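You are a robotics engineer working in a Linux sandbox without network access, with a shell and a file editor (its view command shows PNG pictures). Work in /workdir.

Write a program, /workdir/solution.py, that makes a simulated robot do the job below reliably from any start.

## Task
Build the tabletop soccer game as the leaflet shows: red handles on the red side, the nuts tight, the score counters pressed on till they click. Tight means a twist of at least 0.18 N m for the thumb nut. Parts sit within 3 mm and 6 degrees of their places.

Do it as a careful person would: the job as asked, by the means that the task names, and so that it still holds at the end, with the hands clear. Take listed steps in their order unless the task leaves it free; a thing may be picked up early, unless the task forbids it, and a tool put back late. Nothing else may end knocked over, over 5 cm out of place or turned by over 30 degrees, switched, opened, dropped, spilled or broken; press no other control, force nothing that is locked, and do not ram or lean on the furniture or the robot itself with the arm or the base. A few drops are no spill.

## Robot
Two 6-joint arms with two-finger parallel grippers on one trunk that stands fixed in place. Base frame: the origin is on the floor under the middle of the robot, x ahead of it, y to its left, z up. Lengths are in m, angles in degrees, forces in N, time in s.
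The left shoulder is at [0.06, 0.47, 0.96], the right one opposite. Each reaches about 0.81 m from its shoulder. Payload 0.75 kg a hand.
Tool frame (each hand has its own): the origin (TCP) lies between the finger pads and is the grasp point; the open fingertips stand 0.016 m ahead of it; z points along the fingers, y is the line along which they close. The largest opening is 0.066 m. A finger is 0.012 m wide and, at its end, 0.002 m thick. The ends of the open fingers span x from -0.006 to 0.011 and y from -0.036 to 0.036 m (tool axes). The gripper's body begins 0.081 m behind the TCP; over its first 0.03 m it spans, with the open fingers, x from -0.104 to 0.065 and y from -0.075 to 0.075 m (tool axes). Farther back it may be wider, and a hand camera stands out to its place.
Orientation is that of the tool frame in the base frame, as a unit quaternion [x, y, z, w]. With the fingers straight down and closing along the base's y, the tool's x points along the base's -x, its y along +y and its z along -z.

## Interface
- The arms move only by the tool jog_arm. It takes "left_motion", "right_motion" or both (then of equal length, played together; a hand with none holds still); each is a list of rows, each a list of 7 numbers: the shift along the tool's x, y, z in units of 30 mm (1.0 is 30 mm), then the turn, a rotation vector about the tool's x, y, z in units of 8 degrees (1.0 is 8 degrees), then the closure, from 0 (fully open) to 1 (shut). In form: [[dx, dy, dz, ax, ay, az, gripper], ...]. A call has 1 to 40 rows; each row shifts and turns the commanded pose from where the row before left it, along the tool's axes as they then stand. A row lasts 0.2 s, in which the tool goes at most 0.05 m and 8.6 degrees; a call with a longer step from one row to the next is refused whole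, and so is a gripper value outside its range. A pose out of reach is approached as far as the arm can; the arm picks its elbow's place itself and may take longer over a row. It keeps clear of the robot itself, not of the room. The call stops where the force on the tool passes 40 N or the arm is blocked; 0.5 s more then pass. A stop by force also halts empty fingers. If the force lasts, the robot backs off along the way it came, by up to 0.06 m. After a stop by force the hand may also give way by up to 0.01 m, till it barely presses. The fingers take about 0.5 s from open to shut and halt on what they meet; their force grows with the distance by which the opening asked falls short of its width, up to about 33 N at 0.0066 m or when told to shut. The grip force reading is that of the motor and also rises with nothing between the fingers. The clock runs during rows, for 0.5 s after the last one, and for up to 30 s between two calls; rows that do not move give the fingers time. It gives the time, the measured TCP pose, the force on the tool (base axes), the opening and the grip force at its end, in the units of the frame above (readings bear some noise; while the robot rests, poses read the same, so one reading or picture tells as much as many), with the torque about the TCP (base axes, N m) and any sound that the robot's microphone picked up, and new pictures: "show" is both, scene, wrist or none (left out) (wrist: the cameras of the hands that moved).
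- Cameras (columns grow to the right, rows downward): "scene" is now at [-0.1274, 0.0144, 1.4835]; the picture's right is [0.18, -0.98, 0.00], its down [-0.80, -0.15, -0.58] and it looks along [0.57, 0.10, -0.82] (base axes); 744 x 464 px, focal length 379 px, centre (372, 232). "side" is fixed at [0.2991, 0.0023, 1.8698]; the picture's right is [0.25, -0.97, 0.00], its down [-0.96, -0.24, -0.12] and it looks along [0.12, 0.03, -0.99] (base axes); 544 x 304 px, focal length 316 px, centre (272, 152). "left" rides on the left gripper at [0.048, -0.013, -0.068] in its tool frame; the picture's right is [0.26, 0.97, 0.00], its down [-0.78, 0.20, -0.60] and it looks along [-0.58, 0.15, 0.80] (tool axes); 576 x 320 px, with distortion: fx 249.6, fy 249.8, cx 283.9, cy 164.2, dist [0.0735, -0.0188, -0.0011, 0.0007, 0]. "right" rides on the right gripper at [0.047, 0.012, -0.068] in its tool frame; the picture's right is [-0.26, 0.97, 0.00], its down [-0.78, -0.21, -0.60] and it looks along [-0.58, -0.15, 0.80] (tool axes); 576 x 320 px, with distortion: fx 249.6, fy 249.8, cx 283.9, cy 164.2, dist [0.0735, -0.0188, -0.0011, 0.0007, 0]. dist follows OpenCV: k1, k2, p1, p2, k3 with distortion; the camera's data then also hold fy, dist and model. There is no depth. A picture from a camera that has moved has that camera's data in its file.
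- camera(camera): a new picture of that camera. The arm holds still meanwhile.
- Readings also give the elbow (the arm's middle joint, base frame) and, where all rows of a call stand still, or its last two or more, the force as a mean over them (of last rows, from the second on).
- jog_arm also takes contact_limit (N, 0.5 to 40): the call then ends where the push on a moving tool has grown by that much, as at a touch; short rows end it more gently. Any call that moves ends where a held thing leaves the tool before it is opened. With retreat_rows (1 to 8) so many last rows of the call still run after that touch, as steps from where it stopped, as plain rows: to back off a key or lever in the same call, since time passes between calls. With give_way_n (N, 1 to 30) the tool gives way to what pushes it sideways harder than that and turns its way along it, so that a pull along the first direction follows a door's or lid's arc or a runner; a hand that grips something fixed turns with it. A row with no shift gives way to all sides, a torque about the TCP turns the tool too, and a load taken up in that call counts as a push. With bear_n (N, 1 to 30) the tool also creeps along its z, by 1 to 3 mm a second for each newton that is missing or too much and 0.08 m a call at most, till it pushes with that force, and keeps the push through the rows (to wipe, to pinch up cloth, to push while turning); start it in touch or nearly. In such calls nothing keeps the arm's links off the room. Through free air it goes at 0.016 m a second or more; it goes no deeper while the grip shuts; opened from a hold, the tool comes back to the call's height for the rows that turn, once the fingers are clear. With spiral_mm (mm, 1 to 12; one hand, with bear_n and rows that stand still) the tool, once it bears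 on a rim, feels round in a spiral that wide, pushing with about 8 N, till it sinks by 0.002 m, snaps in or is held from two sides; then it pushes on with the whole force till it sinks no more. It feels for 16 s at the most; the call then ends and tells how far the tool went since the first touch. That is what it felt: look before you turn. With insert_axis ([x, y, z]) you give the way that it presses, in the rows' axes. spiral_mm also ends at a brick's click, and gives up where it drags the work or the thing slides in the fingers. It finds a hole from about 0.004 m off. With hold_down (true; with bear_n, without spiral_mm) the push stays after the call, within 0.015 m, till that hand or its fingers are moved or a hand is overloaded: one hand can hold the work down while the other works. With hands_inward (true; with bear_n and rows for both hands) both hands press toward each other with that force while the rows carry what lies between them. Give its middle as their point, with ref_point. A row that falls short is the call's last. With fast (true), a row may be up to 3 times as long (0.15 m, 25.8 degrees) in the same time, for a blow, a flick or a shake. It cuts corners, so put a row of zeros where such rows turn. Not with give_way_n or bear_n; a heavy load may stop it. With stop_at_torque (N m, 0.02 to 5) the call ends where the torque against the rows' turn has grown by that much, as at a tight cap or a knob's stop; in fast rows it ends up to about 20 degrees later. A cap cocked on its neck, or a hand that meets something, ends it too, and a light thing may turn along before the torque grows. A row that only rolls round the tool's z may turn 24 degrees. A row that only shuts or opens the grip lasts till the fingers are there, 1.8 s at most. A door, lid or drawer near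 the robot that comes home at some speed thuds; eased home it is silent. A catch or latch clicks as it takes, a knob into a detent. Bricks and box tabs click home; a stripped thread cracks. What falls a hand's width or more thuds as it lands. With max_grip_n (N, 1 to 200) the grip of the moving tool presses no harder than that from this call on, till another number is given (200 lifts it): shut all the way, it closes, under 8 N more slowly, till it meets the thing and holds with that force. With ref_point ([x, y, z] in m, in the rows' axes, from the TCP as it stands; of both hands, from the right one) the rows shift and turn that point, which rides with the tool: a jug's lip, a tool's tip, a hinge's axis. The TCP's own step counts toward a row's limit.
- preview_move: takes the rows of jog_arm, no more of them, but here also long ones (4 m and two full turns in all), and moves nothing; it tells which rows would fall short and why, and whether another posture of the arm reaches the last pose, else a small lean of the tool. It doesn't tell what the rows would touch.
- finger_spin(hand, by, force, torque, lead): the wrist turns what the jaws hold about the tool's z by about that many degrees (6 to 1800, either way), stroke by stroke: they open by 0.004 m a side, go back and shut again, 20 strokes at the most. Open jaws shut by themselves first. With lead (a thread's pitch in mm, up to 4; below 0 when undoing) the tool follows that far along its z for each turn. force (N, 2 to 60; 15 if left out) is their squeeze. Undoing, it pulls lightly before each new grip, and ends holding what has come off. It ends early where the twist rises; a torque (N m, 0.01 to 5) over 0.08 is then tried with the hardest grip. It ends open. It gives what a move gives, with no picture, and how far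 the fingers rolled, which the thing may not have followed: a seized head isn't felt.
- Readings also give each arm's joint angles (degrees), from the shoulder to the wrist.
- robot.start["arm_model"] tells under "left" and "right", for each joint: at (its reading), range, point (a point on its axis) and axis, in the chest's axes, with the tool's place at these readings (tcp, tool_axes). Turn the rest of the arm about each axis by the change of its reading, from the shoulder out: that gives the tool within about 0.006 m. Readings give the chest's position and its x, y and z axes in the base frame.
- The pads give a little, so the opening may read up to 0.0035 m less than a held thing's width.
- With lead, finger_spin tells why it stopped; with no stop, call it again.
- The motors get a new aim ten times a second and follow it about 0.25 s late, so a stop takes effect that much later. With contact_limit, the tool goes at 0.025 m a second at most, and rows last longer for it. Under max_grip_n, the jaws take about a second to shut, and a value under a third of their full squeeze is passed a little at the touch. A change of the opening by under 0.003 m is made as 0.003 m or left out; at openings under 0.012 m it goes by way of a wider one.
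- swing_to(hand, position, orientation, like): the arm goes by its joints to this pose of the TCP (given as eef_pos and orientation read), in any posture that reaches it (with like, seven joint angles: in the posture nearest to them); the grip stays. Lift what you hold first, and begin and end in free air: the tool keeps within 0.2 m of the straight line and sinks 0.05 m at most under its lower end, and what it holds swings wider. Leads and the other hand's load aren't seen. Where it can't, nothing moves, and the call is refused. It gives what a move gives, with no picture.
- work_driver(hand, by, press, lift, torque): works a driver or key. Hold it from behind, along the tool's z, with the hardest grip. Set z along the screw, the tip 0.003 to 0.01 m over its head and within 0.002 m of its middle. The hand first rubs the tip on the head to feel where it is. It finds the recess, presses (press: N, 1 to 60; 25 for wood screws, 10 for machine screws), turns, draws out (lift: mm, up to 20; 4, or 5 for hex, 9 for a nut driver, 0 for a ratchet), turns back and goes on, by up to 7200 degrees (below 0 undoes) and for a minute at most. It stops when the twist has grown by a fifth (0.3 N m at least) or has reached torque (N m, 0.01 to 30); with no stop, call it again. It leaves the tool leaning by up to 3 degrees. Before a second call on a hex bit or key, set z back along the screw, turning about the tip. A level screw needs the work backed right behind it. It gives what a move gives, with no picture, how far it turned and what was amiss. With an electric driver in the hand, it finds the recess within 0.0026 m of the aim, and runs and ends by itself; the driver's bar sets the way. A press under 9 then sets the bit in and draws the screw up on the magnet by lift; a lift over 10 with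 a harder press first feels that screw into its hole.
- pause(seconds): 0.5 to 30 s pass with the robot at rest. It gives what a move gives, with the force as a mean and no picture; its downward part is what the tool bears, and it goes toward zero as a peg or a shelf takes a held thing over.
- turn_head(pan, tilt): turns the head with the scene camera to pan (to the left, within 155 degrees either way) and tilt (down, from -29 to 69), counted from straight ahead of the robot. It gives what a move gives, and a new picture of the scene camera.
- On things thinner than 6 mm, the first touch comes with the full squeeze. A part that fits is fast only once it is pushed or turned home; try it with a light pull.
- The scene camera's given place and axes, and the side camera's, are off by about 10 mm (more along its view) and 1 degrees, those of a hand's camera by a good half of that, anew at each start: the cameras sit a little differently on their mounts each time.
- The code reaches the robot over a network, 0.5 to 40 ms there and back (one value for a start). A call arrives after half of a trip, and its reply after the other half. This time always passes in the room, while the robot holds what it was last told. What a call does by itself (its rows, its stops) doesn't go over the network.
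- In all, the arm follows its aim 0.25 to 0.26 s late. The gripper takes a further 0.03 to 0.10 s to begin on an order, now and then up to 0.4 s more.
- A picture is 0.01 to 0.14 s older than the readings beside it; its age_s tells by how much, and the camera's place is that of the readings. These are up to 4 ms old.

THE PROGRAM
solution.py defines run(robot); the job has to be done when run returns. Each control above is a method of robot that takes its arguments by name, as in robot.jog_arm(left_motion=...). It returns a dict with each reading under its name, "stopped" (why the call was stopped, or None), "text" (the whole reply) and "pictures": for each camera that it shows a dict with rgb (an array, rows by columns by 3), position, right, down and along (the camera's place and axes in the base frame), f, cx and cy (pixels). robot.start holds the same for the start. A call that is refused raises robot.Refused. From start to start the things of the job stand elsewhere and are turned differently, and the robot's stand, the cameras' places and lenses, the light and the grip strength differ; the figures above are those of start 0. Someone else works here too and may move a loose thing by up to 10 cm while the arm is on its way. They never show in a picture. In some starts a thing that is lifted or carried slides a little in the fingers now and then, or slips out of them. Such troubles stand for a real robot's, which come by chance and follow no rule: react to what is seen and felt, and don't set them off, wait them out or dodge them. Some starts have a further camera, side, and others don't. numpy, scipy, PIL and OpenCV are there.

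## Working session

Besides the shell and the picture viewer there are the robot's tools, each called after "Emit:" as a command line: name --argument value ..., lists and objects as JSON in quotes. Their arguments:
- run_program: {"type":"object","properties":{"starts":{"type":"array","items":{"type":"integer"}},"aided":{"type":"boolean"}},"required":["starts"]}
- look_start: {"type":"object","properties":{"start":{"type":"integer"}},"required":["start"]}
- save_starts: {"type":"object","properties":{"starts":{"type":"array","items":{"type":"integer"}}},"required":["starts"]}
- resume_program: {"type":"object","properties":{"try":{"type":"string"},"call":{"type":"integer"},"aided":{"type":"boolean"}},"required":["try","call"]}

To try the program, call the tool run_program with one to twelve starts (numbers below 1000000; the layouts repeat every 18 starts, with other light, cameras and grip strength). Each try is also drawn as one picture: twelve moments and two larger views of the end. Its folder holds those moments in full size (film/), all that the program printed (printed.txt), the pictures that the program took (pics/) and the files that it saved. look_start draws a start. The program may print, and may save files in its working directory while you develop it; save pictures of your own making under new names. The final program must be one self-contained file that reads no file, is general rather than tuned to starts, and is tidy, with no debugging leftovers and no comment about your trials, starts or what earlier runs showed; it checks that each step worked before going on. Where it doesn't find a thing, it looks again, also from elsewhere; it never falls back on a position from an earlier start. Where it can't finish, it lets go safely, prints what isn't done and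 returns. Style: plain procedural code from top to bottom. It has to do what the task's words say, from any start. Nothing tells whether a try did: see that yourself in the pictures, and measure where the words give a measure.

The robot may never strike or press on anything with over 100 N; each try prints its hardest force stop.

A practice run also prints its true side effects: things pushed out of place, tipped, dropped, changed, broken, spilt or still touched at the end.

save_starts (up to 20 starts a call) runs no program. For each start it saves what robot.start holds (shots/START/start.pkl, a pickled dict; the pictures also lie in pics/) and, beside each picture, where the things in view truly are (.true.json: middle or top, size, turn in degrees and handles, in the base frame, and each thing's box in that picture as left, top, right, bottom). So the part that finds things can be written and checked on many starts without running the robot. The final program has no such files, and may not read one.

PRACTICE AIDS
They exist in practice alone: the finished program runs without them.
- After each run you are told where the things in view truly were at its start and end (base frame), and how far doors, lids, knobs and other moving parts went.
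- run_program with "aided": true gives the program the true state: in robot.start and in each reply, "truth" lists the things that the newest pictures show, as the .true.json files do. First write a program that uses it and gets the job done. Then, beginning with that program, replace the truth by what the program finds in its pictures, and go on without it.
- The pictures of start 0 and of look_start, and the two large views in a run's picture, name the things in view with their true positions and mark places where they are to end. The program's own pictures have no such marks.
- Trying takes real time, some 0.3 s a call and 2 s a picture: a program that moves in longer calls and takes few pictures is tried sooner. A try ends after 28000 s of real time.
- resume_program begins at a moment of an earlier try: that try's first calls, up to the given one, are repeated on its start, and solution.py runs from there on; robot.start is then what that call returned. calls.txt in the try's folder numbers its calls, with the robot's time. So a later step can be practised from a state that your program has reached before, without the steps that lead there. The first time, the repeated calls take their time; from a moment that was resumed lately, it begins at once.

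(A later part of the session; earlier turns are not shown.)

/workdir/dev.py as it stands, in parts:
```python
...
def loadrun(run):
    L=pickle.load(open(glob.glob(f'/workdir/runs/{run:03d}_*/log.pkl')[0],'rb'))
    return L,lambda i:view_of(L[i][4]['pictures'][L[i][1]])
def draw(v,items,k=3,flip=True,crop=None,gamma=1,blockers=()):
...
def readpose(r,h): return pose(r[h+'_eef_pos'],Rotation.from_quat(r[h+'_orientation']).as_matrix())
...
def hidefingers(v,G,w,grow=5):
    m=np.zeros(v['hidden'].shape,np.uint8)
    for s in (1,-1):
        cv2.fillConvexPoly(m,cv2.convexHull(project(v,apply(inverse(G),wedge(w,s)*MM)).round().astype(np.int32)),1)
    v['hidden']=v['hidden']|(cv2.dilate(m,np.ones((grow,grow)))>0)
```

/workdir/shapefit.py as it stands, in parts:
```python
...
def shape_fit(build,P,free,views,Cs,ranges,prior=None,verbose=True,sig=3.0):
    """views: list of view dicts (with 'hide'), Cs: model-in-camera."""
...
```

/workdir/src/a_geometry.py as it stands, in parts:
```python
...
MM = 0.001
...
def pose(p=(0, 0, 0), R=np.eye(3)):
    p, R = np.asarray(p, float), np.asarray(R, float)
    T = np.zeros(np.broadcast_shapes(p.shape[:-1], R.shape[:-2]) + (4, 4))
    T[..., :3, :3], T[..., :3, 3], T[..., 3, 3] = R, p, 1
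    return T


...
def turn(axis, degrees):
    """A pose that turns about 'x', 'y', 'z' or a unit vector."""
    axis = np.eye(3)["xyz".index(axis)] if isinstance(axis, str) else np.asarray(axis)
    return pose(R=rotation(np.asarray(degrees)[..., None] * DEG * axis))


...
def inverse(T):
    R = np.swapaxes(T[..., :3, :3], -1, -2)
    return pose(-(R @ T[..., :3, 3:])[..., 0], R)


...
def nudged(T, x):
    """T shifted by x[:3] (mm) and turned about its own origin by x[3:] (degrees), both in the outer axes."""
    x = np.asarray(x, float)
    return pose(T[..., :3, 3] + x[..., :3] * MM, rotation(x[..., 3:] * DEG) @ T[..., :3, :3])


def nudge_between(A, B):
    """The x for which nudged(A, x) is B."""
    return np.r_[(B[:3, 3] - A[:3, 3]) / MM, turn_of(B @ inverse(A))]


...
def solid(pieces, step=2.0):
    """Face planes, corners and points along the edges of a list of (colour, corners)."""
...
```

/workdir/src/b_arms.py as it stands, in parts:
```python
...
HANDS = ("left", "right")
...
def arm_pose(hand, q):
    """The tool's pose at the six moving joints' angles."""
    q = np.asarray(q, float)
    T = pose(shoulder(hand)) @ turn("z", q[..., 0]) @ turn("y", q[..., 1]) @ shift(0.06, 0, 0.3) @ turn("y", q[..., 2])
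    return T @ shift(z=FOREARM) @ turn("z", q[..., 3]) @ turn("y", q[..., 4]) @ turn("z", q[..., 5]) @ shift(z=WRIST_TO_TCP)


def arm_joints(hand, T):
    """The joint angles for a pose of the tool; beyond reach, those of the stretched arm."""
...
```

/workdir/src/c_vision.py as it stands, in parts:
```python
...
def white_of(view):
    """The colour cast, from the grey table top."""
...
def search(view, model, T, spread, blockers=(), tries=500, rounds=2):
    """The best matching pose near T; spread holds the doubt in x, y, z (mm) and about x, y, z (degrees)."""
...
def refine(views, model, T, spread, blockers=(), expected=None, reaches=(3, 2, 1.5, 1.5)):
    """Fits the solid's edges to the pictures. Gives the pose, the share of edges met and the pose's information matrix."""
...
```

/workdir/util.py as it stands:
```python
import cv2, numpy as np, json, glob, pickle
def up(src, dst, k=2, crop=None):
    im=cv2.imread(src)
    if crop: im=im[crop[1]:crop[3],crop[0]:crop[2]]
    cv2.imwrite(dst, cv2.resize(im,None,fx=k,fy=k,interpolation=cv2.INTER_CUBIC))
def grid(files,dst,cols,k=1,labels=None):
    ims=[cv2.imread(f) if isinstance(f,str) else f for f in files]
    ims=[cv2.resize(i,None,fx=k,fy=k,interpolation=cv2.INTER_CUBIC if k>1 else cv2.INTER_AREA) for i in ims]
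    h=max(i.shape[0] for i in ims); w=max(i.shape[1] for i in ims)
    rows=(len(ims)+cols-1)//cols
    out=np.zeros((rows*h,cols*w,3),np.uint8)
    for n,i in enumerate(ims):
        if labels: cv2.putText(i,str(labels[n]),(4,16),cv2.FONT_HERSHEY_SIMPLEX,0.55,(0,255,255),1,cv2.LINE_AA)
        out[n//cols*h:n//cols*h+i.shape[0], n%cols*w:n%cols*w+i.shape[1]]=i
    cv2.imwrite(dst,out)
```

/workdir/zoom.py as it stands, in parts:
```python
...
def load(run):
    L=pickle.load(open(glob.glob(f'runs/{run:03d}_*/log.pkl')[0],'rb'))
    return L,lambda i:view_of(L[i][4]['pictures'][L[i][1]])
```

View /workdir/v/a.png

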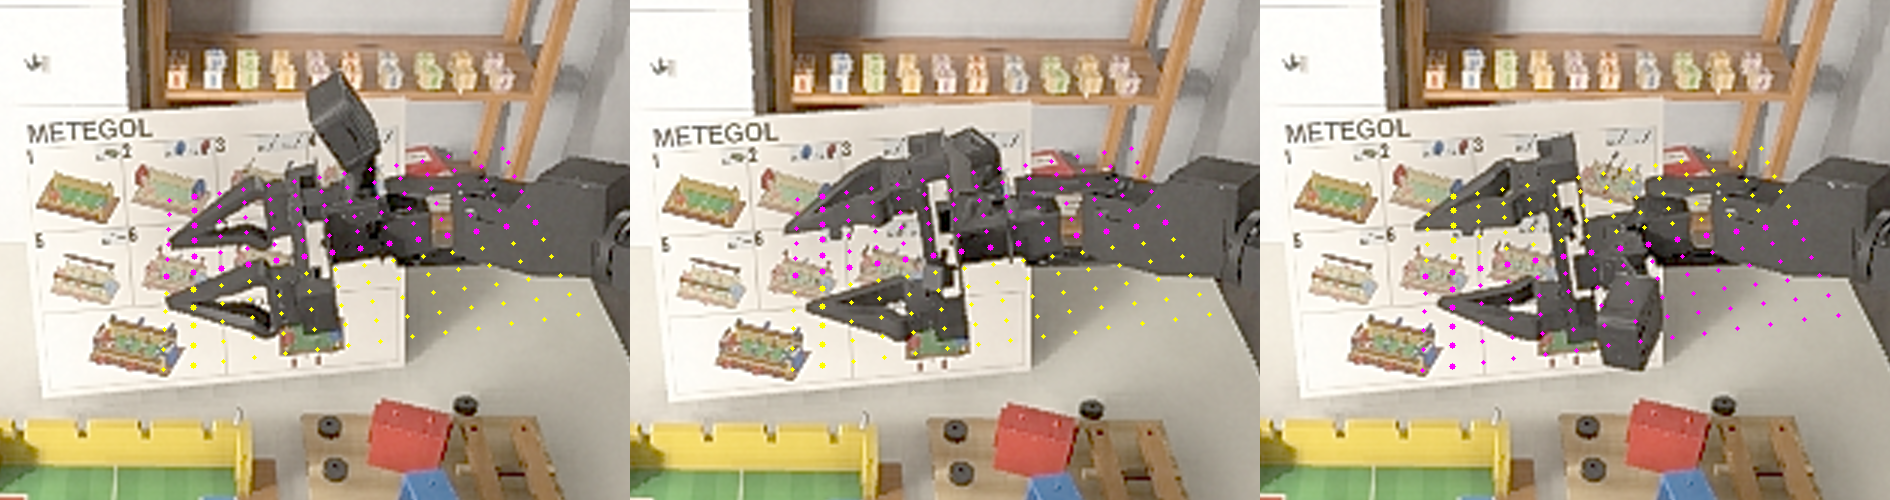

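```bash
cd /workdir; cat > cal1.py <<'E'
from dev import *
import b2, shapefit as sf
Pb=pickle.load(open('box4.pkl','rb'))[0]
ren=lambda o:[({'line':'other','steel':'other'}.get(c,c),p) for c,p in o]
box=solid(ren(b2.box(**Pb)))
B=pose([.445,.08,.74])@turn('z',-90)
off={'right':(3.5,4.2,-3.4),'left':(10.1,-8.7,-14.5)}
OFF={'right':np.array([1.13,-.11,.58,-2.1,-1.92,1.93]),'left':np.array([.85,.12,.09,-1.88,.45,1.51])}
L,V=loadrun(9); L6,V6=loadrun(6)
items=[(L[i],V(i)) for i in range(len(L)) if L[i][0]=='box']+[(L6[i],V6(i)) for i in list(range(2,18))+list(range(19,35))]
G0={h:np.mean([inverse(readpose(l[4],h))@v['T'] for l,v in items if l[1]==h],0) for h in HANDS}
for h in HANDS:
    u,_,vt=np.linalg.svd(G0[h][:3,:3]); G0[h][:3,:3]=u@vt
vs=[];Cs=[];qs=[]
for l,v in items:
    h,r=l[1],l[4]; q=arm_joints(h,v['T']@inverse(G0[h])); G=pose(np.array(off[h])*MM)@G0[h]
    v['T']=arm_pose(h,q+OFF[h])@G; hidefingers(v,G,r[h+'_opening'],9)
    w=white_of(v)
    if w is not None: v['white']=w
    T,s=search(v,box,B,[3,3,2,.5,.5,.5]); T,met,H=refine([v],box,T,np.array([5,5,5,1,1,1.]))
    v['f']=v['rgb']; v['hide']=v['hidden']; v['layers']={}
    vs.append(v); Cs.append(inverse(v['T'])@T); qs.append((h,q))
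free=[k for k in Pb if k not in ('rc',)]
P,Cs=sf.shape_fit(b2.box,Pb,free,vs,Cs,[(2,1),(2,1),(1.5,1),(1.5,1)],sig=1)
pickle.dump((P,Cs,qs,G0),open('cal1.pkl','wb'))
E
cat > cal2.py <<'E'
from dev import *
P,Cs,qs,G0=pickle.load(open('cal1.pkl','rb'))
B=pose([.445,.08,.74])@turn('z',-90)
def err(x):
    E=[]
    for (h,q),C in zip(qs,Cs):
        y=x[:12] if h=='left' else x[12:24]; C=C.copy(); C[:3,3]*=1+x[24]/100
        E.append(nudge_between(nudged(B,np.r_[x[25:28],0,0,x[28]]),arm_pose(h,q+y[:6])@nudged(G0[h],y[6:])@C))
    return np.array(E)
r=least_squares(lambda x:np.r_[(err(x)/[.7,.7,.7,.15,.15,.15]).ravel(),x/20],np.zeros(29),loss='soft_l1')
x=r.x; sd=np.sqrt(np.diag(np.linalg.inv(r.jac.T@r.jac)))
print(x[:12],x[12:24],x[24:],sd,sep='\n'); print(err(x).std(0))
print({k:round(v*(1+x[24]/100),2) for k,v in P.items()})
pickle.dump({h:(y[:6],nudged(G0[h],y[6:]),G0[h]) for h,y in (('left',x[:12]),('right',x[12:24]))},open('cal14.pkl','wb'))
for h,y in (('left',x[:12]),('right',x[12:24])): print(nudged(G0[h],y[6:])[:3,3]*1000,G0[h][:3,3]*1000)
E
python3 cal1.py; python3 cal2.py
```

```text
inliers ['0.89/775', '0.82/753', '0.85/754', '0.85/620', '0.87/838', '0.75/618', '0.77/683', '0.85/620', '0.89/711', '0.91/777', '0.86/606', '0.85/550', '0.87/624', '0.84/719', '0.82/726', '0.90/825', '0.84/616', '0.91/716', '0.86/794', '0.94/845', '0.77/689', '0.89/708', '0.86/683', '0.83/704', '0.84/713', '0.87/700', '0.92/901', '0.85/736', '0.81/751', '0.96/744', '0.84/975', '0.81/910', '0.84/765', '0.85/822', '0.81/825', '0.88/751', '0.85/678', '0.83/761', '0.85/664', '0.81/739', '0.89/841', '0.91/747', '0.86/785', '0.88/774', '0.91/936', '0.91/767', '0.81/718', '0.95/813', '0.87/742', '0.83/716', '0.93/929', '0.83/576', '0.81/606', '0.91/777', '0.86/758', '0.88/780', '0.79/751',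 '0.84/892', '0.84/659', '0.89/677']
tb=7.90(0.15), H=66.93(0.16), xo=137.91(0.16), xi=125.70(0.15), yo=87.65(0.10), yi=75.59(0.09), yg=36.27(0.05), xs=125.85(0.15), ys=81.13(0.10), xa=89.33(0.11), ya=35.28(0.04), s1=32.16(0.04), s2=95.52(0.11), sw=4.67(0.02), sb=50.77(0.16), st=3.05(0.03), sc=6.06(0.10), zs=39.12(0.18), zs0=16.12(0.21), xst=133.79(0.35), lw=-0.04(0.01), xb=167.56(0.20), zt=88.47(0.17), rs=2.75(0.02), g0=129.47(0.15), g1=133.99(0.16), gy=41.11(0.08)
[  1.01  -0.16   0.2   -1.92   0.57  -0.9   10.36  -6.54 -13.51  -0.21   0.71   2.19]
[ 1.15  0.07  0.05 -1.99 -1.68  1.76  3.16  3.1  -2.32  0.02  0.09 -0.11]
[-0.98  0.64  1.72  1.52  0.27]
[ 0.07  0.14  0.18  0.04  0.09 11.92  3.68 11.3   1.12  0.09  0.05 11.92  0.06  0.14  0.17  0.04  0.07 11.91  3.25 10.56  1.08  0.04  0.04 11.91  0.31  0.59  0.55  0.86  0.08]
[0.34 0.41 0.42 0.21 0.22 0.09]
{'tb': np.float64(7.82), 'H': np.float64(66.28), 'xo': np.float64(136.56), 'xi': np.float64(124.47), 'yo': np.float64(86.79), 'yi': np.float64(74.86), 'yg': np.float64(35.92), 'xs': np.float64(124.63), 'ys': np.float64(80.34), 'xa': np.float64(88.45), 'ya': np.float64(34.94), 's1': np.float64(31.84), 's2': np.float64(94.59), 'sw': np.float64(4.62), 'sb': np.float64(50.27), 'st': np.float64(3.02), 'sc': np.float64(6.0), 'rc': np.float64(21.79), 'zs': np.float64(38.74), 'zs0': np.float64(15.96), 'xst': np.float64(132.48), 'lw': np.float64(-0.04), 'xb': np.float64(165.92), 'zt': np.float64(87.6), 'rs': np.float64(2.72), 'g0': np.float64(128.2), 'g1': np.float64(132.68), 'gy': np.float64(40.71)}
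[ 54.32 -17.63 -77.34] [ 43.97 -11.09 -63.83]
[ 50.79  15.6  -70.16] [ 47.63  12.5  -67.84]
```

```bash
cd /workdir; cat > dims2.py <<'E'
from dims import *
cal=pickle.load(open('cal14.pkl','rb'))
L,V=loadrun(9)
def W(i,grow=9):
    h,r=L[i][1],L[i][4]; v=V(i); o,G,G0=cal[h]
    v['T']=arm_pose(h,arm_joints(h,v['T']@inverse(G0))+o)@G
    if h=='left': G=turn('z',-2.4)@G
    hidefingers(v,G,r[h+'_opening'],grow)
    w=white_of(v)
    if w is not None: v['white']=w
    v['f']=v['rgb']; v['hide']=v['hidden']; return v
if __name__=='__main__':
    grid([draw(W(i),[],1) for i in list(range(17,33,2))+[52,53,55,57,33,35,58,61]],'v/a.png',3)
E
rm -f v/*; python3 dims2.py
```

```text
(no output)
```

View /workdir/v/a.png

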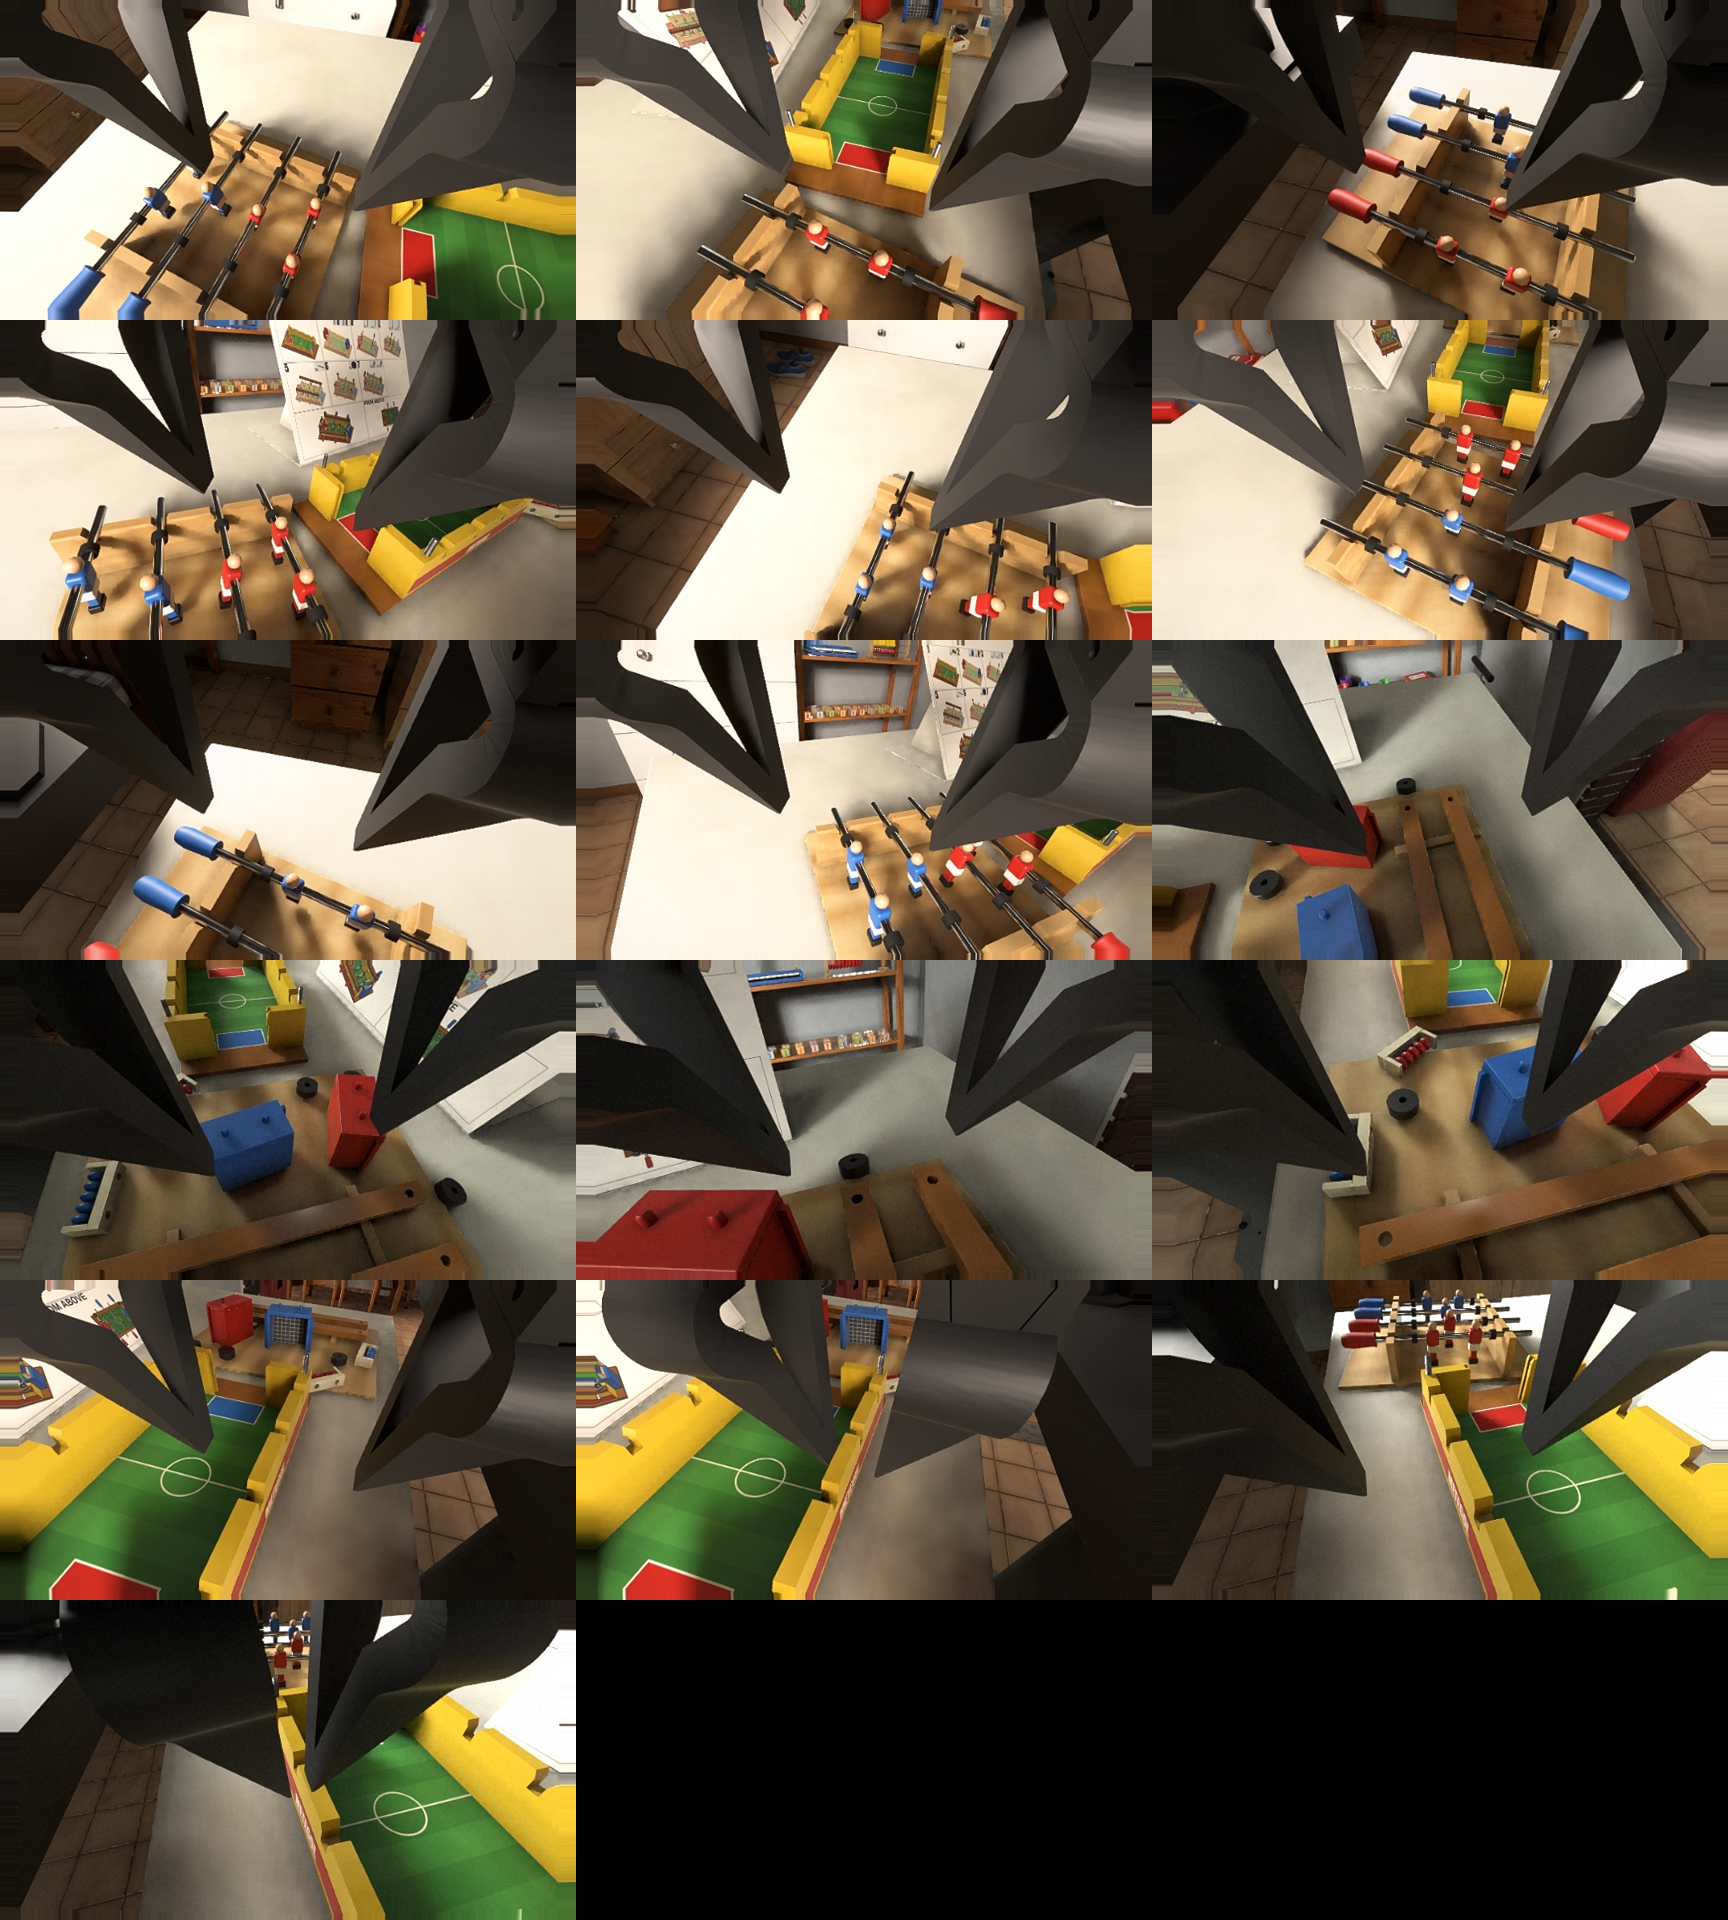

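```bash
cd /workdir && ls -la && wc -l src/*.py *.py
```

```text
total 220
drwxr-xr-x  8 agent agent  4096 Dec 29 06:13 .
drwxr-xr-x 22 root  root   4096 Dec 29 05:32 ..
-rw-r--r--  1 agent agent  1998 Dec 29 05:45 b1.py
-rw-r--r--  1 agent agent  2100 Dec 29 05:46 b2.py
-rw-r--r--  1 agent agent  2061 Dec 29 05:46 box4.pkl
-rw-r--r--  1 agent agent 15849 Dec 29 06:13 cal1.pkl
-rw-r--r--  1 agent agent  1340 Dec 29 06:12 cal1.py
-rw-r--r--  1 agent agent   971 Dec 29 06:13 cal14.pkl
-rw-r--r--  1 agent agent   875 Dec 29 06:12 cal2.py
-rw-r--r--  1 agent agent  2067 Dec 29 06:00 dev.py
-rw-r--r--  1 agent agent  3435 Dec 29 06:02 dims.py
-rw-r--r--  1 agent agent   504 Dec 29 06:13 dims2.py
-rw-r--r--  1 agent agent   440 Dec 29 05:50 dyn.py
-rw-r--r--  1 agent agent  2949 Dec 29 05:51 f1.py
-rw-r--r--  1 agent agent  5612 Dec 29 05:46 geo.py
-rw-r--r--  1 agent agent  2401 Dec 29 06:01 kin.py
-rw-r--r--  1 agent agent 45001 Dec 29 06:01 kin6.pkl
-rw-r--r--  1 agent agent  1485 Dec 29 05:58 lab.py
-rw-r--r--  1 agent agent  2295 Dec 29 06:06 main.py
drwxr-xr-x  2 agent agent  4096 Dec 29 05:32 pics
-rw-r--r--  1 agent agent   785 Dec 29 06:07 probe2.py
-rw-r--r--  1 agent agent  3767 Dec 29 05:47 probe_lib.py
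drwxr-xr-x 10 agent agent  4096 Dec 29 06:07 runs
-rw-r--r--  1 agent agent  2406 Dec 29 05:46 shapefit.py
drwxr-xr-x 20 agent agent  4096 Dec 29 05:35 shots
-rw-r--r--  1 agent agent 30595 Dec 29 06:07 solution.py
drwxr-xr-x  2 agent agent  4096 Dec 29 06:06 src
drwxr-xr-x  3 agent agent  4096 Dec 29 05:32 start0
-rw-r--r--  1 agent agent   727 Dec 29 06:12 t.py
-rw-r--r--  1 agent agent   742 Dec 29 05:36 truth.py
-rw-r--r--  1 agent agent   842 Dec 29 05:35 util.py
drwxr-xr-x  2 agent agent  4096 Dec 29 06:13 v
-rw-r--r--  1 agent agent   764 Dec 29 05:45 zoom.py
  139 src/a_geometry.py
  226 src/b_arms.py
  236 src/c_vision.py
   18 b1.py
   36 b2.py
   25 cal1.py
   15 cal2.py
   33 dev.py
   55 dims.py
   13 dims2.py
   13 dyn.py
   54 f1.py
  108 geo.py
   40 kin.py
   24 lab.py
   39 main.py
   14 probe2.py
   73 probe_lib.py
   45 shapefit.py
  654 solution.py
   16 t.py
   16 truth.py
   15 util.py
   14 zoom.py
 1921 total
```

```bash
cd /workdir && cat src/a_geometry.py src/b_arms.py
```

```text
import cv2
import numpy as np
from scipy.optimize import least_squares
from scipy.spatial import ConvexHull
from scipy.spatial.transform import Rotation

MM = 0.001
DEG = np.pi / 180
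UP = np.array([0.0, 0.0, 1.0])


# ---------------------------------------------------------------- poses (4 x 4 matrices, also in stacks)

def pose(p=(0, 0, 0), R=np.eye(3)):
    p, R = np.asarray(p, float), np.asarray(R, float)
    T = np.zeros(np.broadcast_shapes(p.shape[:-1], R.shape[:-2]) + (4, 4))
    T[..., :3, :3], T[..., :3, 3], T[..., 3, 3] = R, p, 1
    return T


def rotation(vector):
    vector = np.asarray(vector, float)
    return Rotation.from_rotvec(vector.reshape(-1, 3)).as_matrix().reshape(vector.shape[:-1] + (3, 3))


def turn(axis, degrees):
    """A pose that turns about 'x', 'y', 'z' or a unit vector."""
    axis = np.eye(3)["xyz".index(axis)] if isinstance(axis, str) else np.asarray(axis)
    return pose(R=rotation(np.asarray(degrees)[..., None] * DEG * axis))


def shift(x=0.0, y=0.0, z=0.0):
    return pose(np.stack(np.broadcast_arrays(x, y, z), -1))


def inverse(T):
    R = np.swapaxes(T[..., :3, :3], -1, -2)
    return pose(-(R @ T[..., :3, 3:])[..., 0], R)


def apply(T, points):
    """Points (n x 3) under a pose, or under each pose of a stack."""
    points = np.asarray(points, float)
    if points.ndim == 1:
        return T[..., :3, :3] @ points + T[..., :3, 3]
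    return points @ np.swapaxes(T[..., :3, :3], -1, -2) + T[..., None, :3, 3]


def turn_of(T):
    """The rotation vector of a pose, in degrees."""
    return Rotation.from_matrix(T[:3, :3]).as_rotvec() / DEG


def nudged(T, x):
    """T shifted by x[:3] (mm) and turned about its own origin by x[3:] (degrees), both in the outer axes."""
    x = np.asarray(x, float)
    return pose(T[..., :3, 3] + x[..., :3] * MM, rotation(x[..., 3:] * DEG) @ T[..., :3, :3])


def nudge_between(A, B):
    """The x for which nudged(A, x) is B."""
    return np.r_[(B[:3, 3] - A[:3, 3]) / MM, turn_of(B @ inverse(A))]


def yaw_of(T):
    return np.arctan2(T[..., 1, 0], T[..., 0, 0]) / DEG


def wrapped(degrees):
    return (degrees + 180) % 360 - 180


def length(v):
    return np.linalg.norm(v, axis=-1)


def ramp(x, zero_at, one_at):
    return np.clip((x - zero_at) / (one_at - zero_at), 0, 1)


# ---------------------------------------------------------------- solids made of coloured convex pieces (mm)

def block(x0, x1, y0, y1, z0, z1):
    return np.array([[x, y, z] for x in (x0, x1) for y in (y0, y1) for z in (z0, z1)], float)


def prism(outline, axis, start, end):
    return np.array([np.insert(np.array(p, float), axis, t) for p in outline for t in (start, end)])


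def lathe(profile, axis=2, at=(0, 0, 0), sides=16):
    """A turned piece; the profile lists (place along the axis, radius)."""
    angles = np.arange(sides) * 2 * np.pi / sides
    return np.array([np.insert([r * np.cos(a), r * np.sin(a)], axis, h) for h, r in profile for a in angles]) + at


def solid(pieces, step=2.0):
    """Face planes, corners and points along the edges of a list of (colour, corners)."""
    planes, first, corners, marks = [], [], [], []
    for _, points in pieces:
        points = np.asarray(points, float) * MM
        hull = ConvexHull(points)
        faces, face = np.unique(np.round(hull.equations, 6) + 0.0, axis=0, return_inverse=True)
        face = face.ravel()
        first.append(len(planes))
        planes += list(faces)
        corners.append(points[hull.vertices])
        for s, neighbours in enumerate(hull.neighbors):
            for j, t in enumerate(neighbours):
                n1, n2 = faces[face[s], :3], faces[face[t], :3]
                a, b = points[np.delete(hull.simplices[s], j)]
                span = length(b - a)
                if t > s and n1 @ n2 < 0.9999 and span > 0.5 * MM:
                    count = max(1, round(span / MM / step))
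                    along = (np.arange(count)[:, None] + 0.5) / count
                    marks.append(np.c_[a + (b - a) * along, np.tile(np.r_[(b - a) / span, n1, n2], (count, 1))])
    marks = np.vstack(marks)
    return dict(planes=np.array(planes, np.float32), first=np.array(first), corners=corners,
                colours=np.array([COLOURS.index(c) for c, _ in pieces] + [-1]),
                p=marks[:, :3], tangent=marks[:, 3:6], n1=marks[:, 6:9], n2=marks[:, 9:])


def cast(model, C, rays):
    """Depth, colour and face normal met by camera rays; C is the solid's pose in the camera."""
    planes = model["planes"]
    slope = planes[:, :3] @ (rays @ C[:3, :3]).T.astype(np.float32)
    slope[np.abs(slope) < 1e-9] = 1e-9
    t = -(planes[:, :3] @ inverse(C)[:3, 3] + planes[:, 3]).astype(np.float32)[:, None] / slope
    entries = np.where(slope < 0, t, -np.inf)
    near = np.maximum.reduceat(entries, model["first"])
    far = np.minimum.reduceat(np.where(slope > 0, t, np.inf), model["first"])
    near = np.where((near <= far) & (near > 0), near, np.inf)
    piece, depth = near.argmin(0), near.min(0)
    owner = np.searchsorted(model["first"], np.arange(len(planes)), "right") - 1
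    face = np.where(owner[:, None] == piece, entries, -np.inf).argmax(0)
    return depth, model["colours"][np.where(np.isfinite(depth), piece, -1)], planes[face, :3]


COLOURS = ["red", "blue", "yellow", "green", "brown", "tan", "cream", "black", "other"]


# ---------------------------------------------------------------- the arms

TABLE = 0.74
HANDS = ("left", "right")
SIDE = {"left": 1, "right": -1}
OPEN = 0.066
UPPER_ARM, FOREARM, WRIST_TO_TCP = np.hypot(0.06, 0.3), 0.3, 0.2
ELBOW_BEND = np.arctan2(0.06, 0.3) / DEG

STATE = {}  # the robot, its last reply and what is known about the table
ARMS = {}   # for each hand: the commanded pose, the grip, what it holds, and its calibration


def shoulder(hand):
    return np.array([0.06, 0.47 * SIDE[hand], 0.96])


def arm_pose(hand, q):
    """The tool's pose at the six moving joints' angles."""
    q = np.asarray(q, float)
    T = pose(shoulder(hand)) @ turn("z", q[..., 0]) @ turn("y", q[..., 1]) @ shift(0.06, 0, 0.3) @ turn("y", q[..., 2])
    return T @ shift(z=FOREARM) @ turn("z", q[..., 3]) @ turn("y", q[..., 4]) @ turn("z", q[..., 5]) @ shift(z=WRIST_TO_TCP)


def arm_joints(hand, T):
    """The joint angles for a pose of the tool; beyond reach, those of the stretched arm."""
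    wrist = T[..., :3, 3] - WRIST_TO_TCP * T[..., :3, 2] - shoulder(hand)
    d = np.clip(length(wrist), 0.1, UPPER_ARM + FOREARM - 1e-6)
    swing = np.arctan2(wrist[..., 1], wrist[..., 0]) / DEG
    slope = np.arccos(wrist[..., 2] / length(wrist))
    upper = (slope - np.arccos((UPPER_ARM ** 2 + d * d - FOREARM ** 2) / (2 * UPPER_ARM * d))) / DEG - ELBOW_BEND
    fore = (slope + np.arccos((FOREARM ** 2 + d * d - UPPER_ARM ** 2) / (2 * FOREARM * d))) / DEG
    M = inverse(turn("z", swing) @ turn("y", fore)) @ T
    return np.stack([swing, upper, fore - upper, np.arctan2(M[..., 1, 2], M[..., 0, 2]) / DEG,
                     np.arccos(M[..., 2, 2].clip(-1, 1)) / DEG, np.arctan2(M[..., 2, 1], -M[..., 2, 0]) / DEG], -1)


def strain(hand, T):
    """0 for a comfortable posture, more near the arm's limits, infinite beyond them."""
    q = arm_joints(hand, T)
    margins = np.stack([(64 - q[..., 1]) / 15, (q[..., 2] - 32) / 25, (165 - q[..., 2]) / 15, (115 - np.abs(q[..., 3])) / 40,
                        (q[..., 4] - 14) / 16, (120 - q[..., 4]) / 12, (166 - np.abs(q[..., 5])) / 25], -1)
    return np.where(margins.min(-1) > 0, np.square(1 - margins.clip(0, 1)).sum(-1), np.inf)


def call(control, **arguments):
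    STATE["reply"] = getattr(STATE["robot"], control)(**arguments)
    return STATE["reply"]


def read_pose(hand):
    reply = STATE["reply"]
    return pose(reply[hand + "_eef_pos"], Rotation.from_quat(reply[hand + "_orientation"]).as_matrix())


def read_joints(hand):
    return arm_joints(hand, read_pose(hand))


def opening(hand):
    return STATE["reply"][hand + "_opening"]


def tool_pose(hand):
    """Where the tool truly is: the readings with the joints' calibrated offsets."""
    return arm_pose(hand, read_joints(hand) + ARMS[hand]["offsets"])


def joints_for(hand, T):
    """The readings at which the tool truly is at T."""
    return arm_joints(hand, T) - ARMS[hand]["offsets"]


def lags(hand, q):
    """Reading minus command of each joint (friction and weight) while its angle grows, and while it shrinks."""
    out = length(apply(arm_pose(hand, q), [0, 0, -0.1])[:2] - shoulder(hand)[:2])
    usual = [[-0.16, 0.2, -0.2, -0.3, -0.15, -0.2], [0.24, 0.2 + 4.4 * out, 0.95, 0.22, 0.4, 0.25]]
    return usual + ARMS[hand]["trim"]


def commands_for(hand, path, rest):
    """Commands that lead each joint through its friction along the path; at rest they lie amid the dead band."""
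    arm, commands = ARMS[hand], []
    for q in path:
        moving = np.abs(q - arm["planned"]) > 0.04
        arm["way"] = np.where(moving, np.sign(q - arm["planned"]), arm["way"])
        arm["planned"] = np.where(moving, q, arm["planned"])
        growing, shrinking = lags(hand, q)
        middle = arm["planned"] - (growing + shrinking) / 2
        commands.append(middle + arm["way"] * (shrinking - growing) / 2)
    if rest:
        commands += [commands[-1]] * 3 + [middle]
    return arm_pose(hand, commands)


def rows_between(A, B, count, closure):
    D = inverse(A) @ B
    steps = [np.eye(4)] + [pose(D[:3, 3] * k / count, rotation(turn_of(D) * DEG * k / count)) for k in range(1, count + 1)]
    steps = [inverse(a) @ b for a, b in zip(steps, steps[1:])]
    return [[*(S[:3, 3] / 0.03), *(turn_of(S) / 8), closure] for S in steps]


def after_row(T, row):
    return T @ pose(np.array(row[:3]) * 0.03, rotation(np.array(row[3:6]) * 8 * DEG))


def lose_aim(hand):
    """After a control has moved the hand by itself, the command is only known to lie near the reading."""
    ARMS[hand].update(aim=read_pose(hand), planned=read_joints(hand), way=np.zeros(6), lost=True)


def command(aims, **options):
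    """Plays commanded poses, equally many for each hand given."""
    rows = {hand: [] for hand in aims}
    for step in zip(*aims.values()):
        moves = [inverse(ARMS[hand]["aim"]) @ T for hand, T in zip(aims, step)]
        count = int(max(max(length(D[:3, 3]) / 0.045, length(turn_of(D)) / 8) for D in moves)) + 1
        for hand, T in zip(aims, step):
            rows[hand] += rows_between(ARMS[hand]["aim"], T, count, ARMS[hand]["closure"])
            ARMS[hand]["aim"] = T
    for first in range(0, len(rows[hand]), 40):
        reply = call("jog_arm", **{hand + "_motion": rows[hand][first:first + 40] for hand in aims}, **options)
        if reply["stopped"] or "short" in reply["text"]:
            for hand in aims:
                lose_aim(hand)
            raise RuntimeError("the arm was stopped: %s" % (reply["stopped"] or "a row fell short"))


def follow(paths, rest=True, free=True):
    """Leads the hands along paths of joint readings. Free moves teach how far the joints lag."""
    before = {hand: read_joints(hand) for hand in paths}
    for hand in paths:
        if free:
            ARMS[hand]["planned"] = before[hand]
    command({hand: commands_for(hand, path, rest) for hand, path in paths.items()})
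    for hand, path in paths.items():
        arm = ARMS[hand]
        if free:
            miss = (read_joints(hand) - arm["planned"]).clip(-0.7, 0.7) * (np.abs(arm["planned"] - before[hand]) > 0.04)
            arm["trim"] = (arm["trim"] + miss * np.where(arm["way"] == [[1], [-1]], 0.7, 0.2)).clip(-2.5, 2.5)
        if rest:
            arm["way"] = np.zeros(6)


def eased(count):
    """Shares of a way that begin and end slowly."""
    u = np.arange(1, count + 1) / count
    return (u + u * u * (3 - 2 * u)) / 2


def line(A, B, step=12 * MM):
    """Poses along the straight way from A to B."""
    x = nudge_between(A, B)
    return nudged(A, eased(int(max(length(x[:3]) * MM / step, length(x[3:]) / 4)) + 1)[:, None] * x)


def glide(hand, T, step=12 * MM, free=True):
    follow({hand: joints_for(hand, line(tool_pose(hand), T, step))}, free=free)


def settle(hand, T, within=0.7):
    """Brings the tool to T in free air, to within so many mm if it can."""
    for _ in range(4):
        glide(hand, T)
        miss = nudge_between(tool_pose(hand), T)
        if length(miss[:3]) < within and length(miss[3:]) < 0.4 * within:
            break


def feel(hand, T, give=2.0, step=2.0):
    """Goes straight to T in short steps until the tool stays `give` mm behind (about 3 N each). Gives the mm left."""
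    start = tool_pose(hand)
    x = nudge_between(start, T)
    way = length(x[:3])
    ARMS[hand]["planned"] = read_joints(hand)
    count = int(way / step) + 1
    for k in range(1, count + 1):
        follow({hand: [joints_for(hand, nudged(start, x * k / count))]}, rest=False, free=False)
        left = nudge_between(tool_pose(hand), T)[:3] @ x[:3] / way
        if left - way * (1 - k / count) > give:
            break
    return left


def relax(hand):
    """Takes the push off the tool where it stands."""
    ARMS[hand].update(planned=read_joints(hand), way=np.zeros(6))
    follow({hand: [read_joints(hand)]}, rest=False, free=False)


def set_opening(hand, width, force=200):
    ARMS[hand]["closure"] = float(np.clip(1 - width / OPEN, 0, 1))
    command({hand: [ARMS[hand]["aim"]] * 4}, max_grip_n=force)


def regain_aim(hand):
    """In free air: tells the arm to be where it is, so that its command is known again."""
    if ARMS[hand]["lost"]:
        q = read_joints(hand)
        T = arm_pose(hand, q - lags(hand, q).mean(0))
        call("swing_to", hand=hand, position=list(T[:3, 3]), orientation=list(Rotation.from_matrix(T[:3, :3]).as_quat()),
             like=list(STATE["reply"][hand + "_joint angles"]))
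        ARMS[hand].update(aim=T, planned=q, lost=False)


def sweep(hand, A, B):
    """Joint angles along the way by the joints from tool pose A to B."""
    a, b = arm_joints(hand, A), arm_joints(hand, B)
    way = length(np.diff(arm_pose(hand, np.linspace(a, b, 9))[:, :3, 3], axis=0)).sum()
    return a + eased(int(max(way / 0.03, np.abs(b - a).max() / 6)) + 1)[:, None] * (b - a)


def pointing(heading, tilt, roll=0.0):
    """The tool's turn with the fingers leaning by `tilt` toward `heading`, then rolled about their own axis."""
    return turn("z", heading) @ turn("y", 180 - np.asarray(tilt)) @ turn("z", roll)


def wake(robot):
    STATE.clear()
    STATE.update(robot=robot, reply=robot.start)
    for hand in HANDS:
        mount = inverse(read_pose(hand)) @ view_of(robot.start["pictures"][hand])["T"]
        ARMS[hand] = dict(offsets=np.zeros(6), trim=np.zeros((2, 6)), mount=mount, closure=0.0, holds=None, white=None)
        lose_aim(hand)
```

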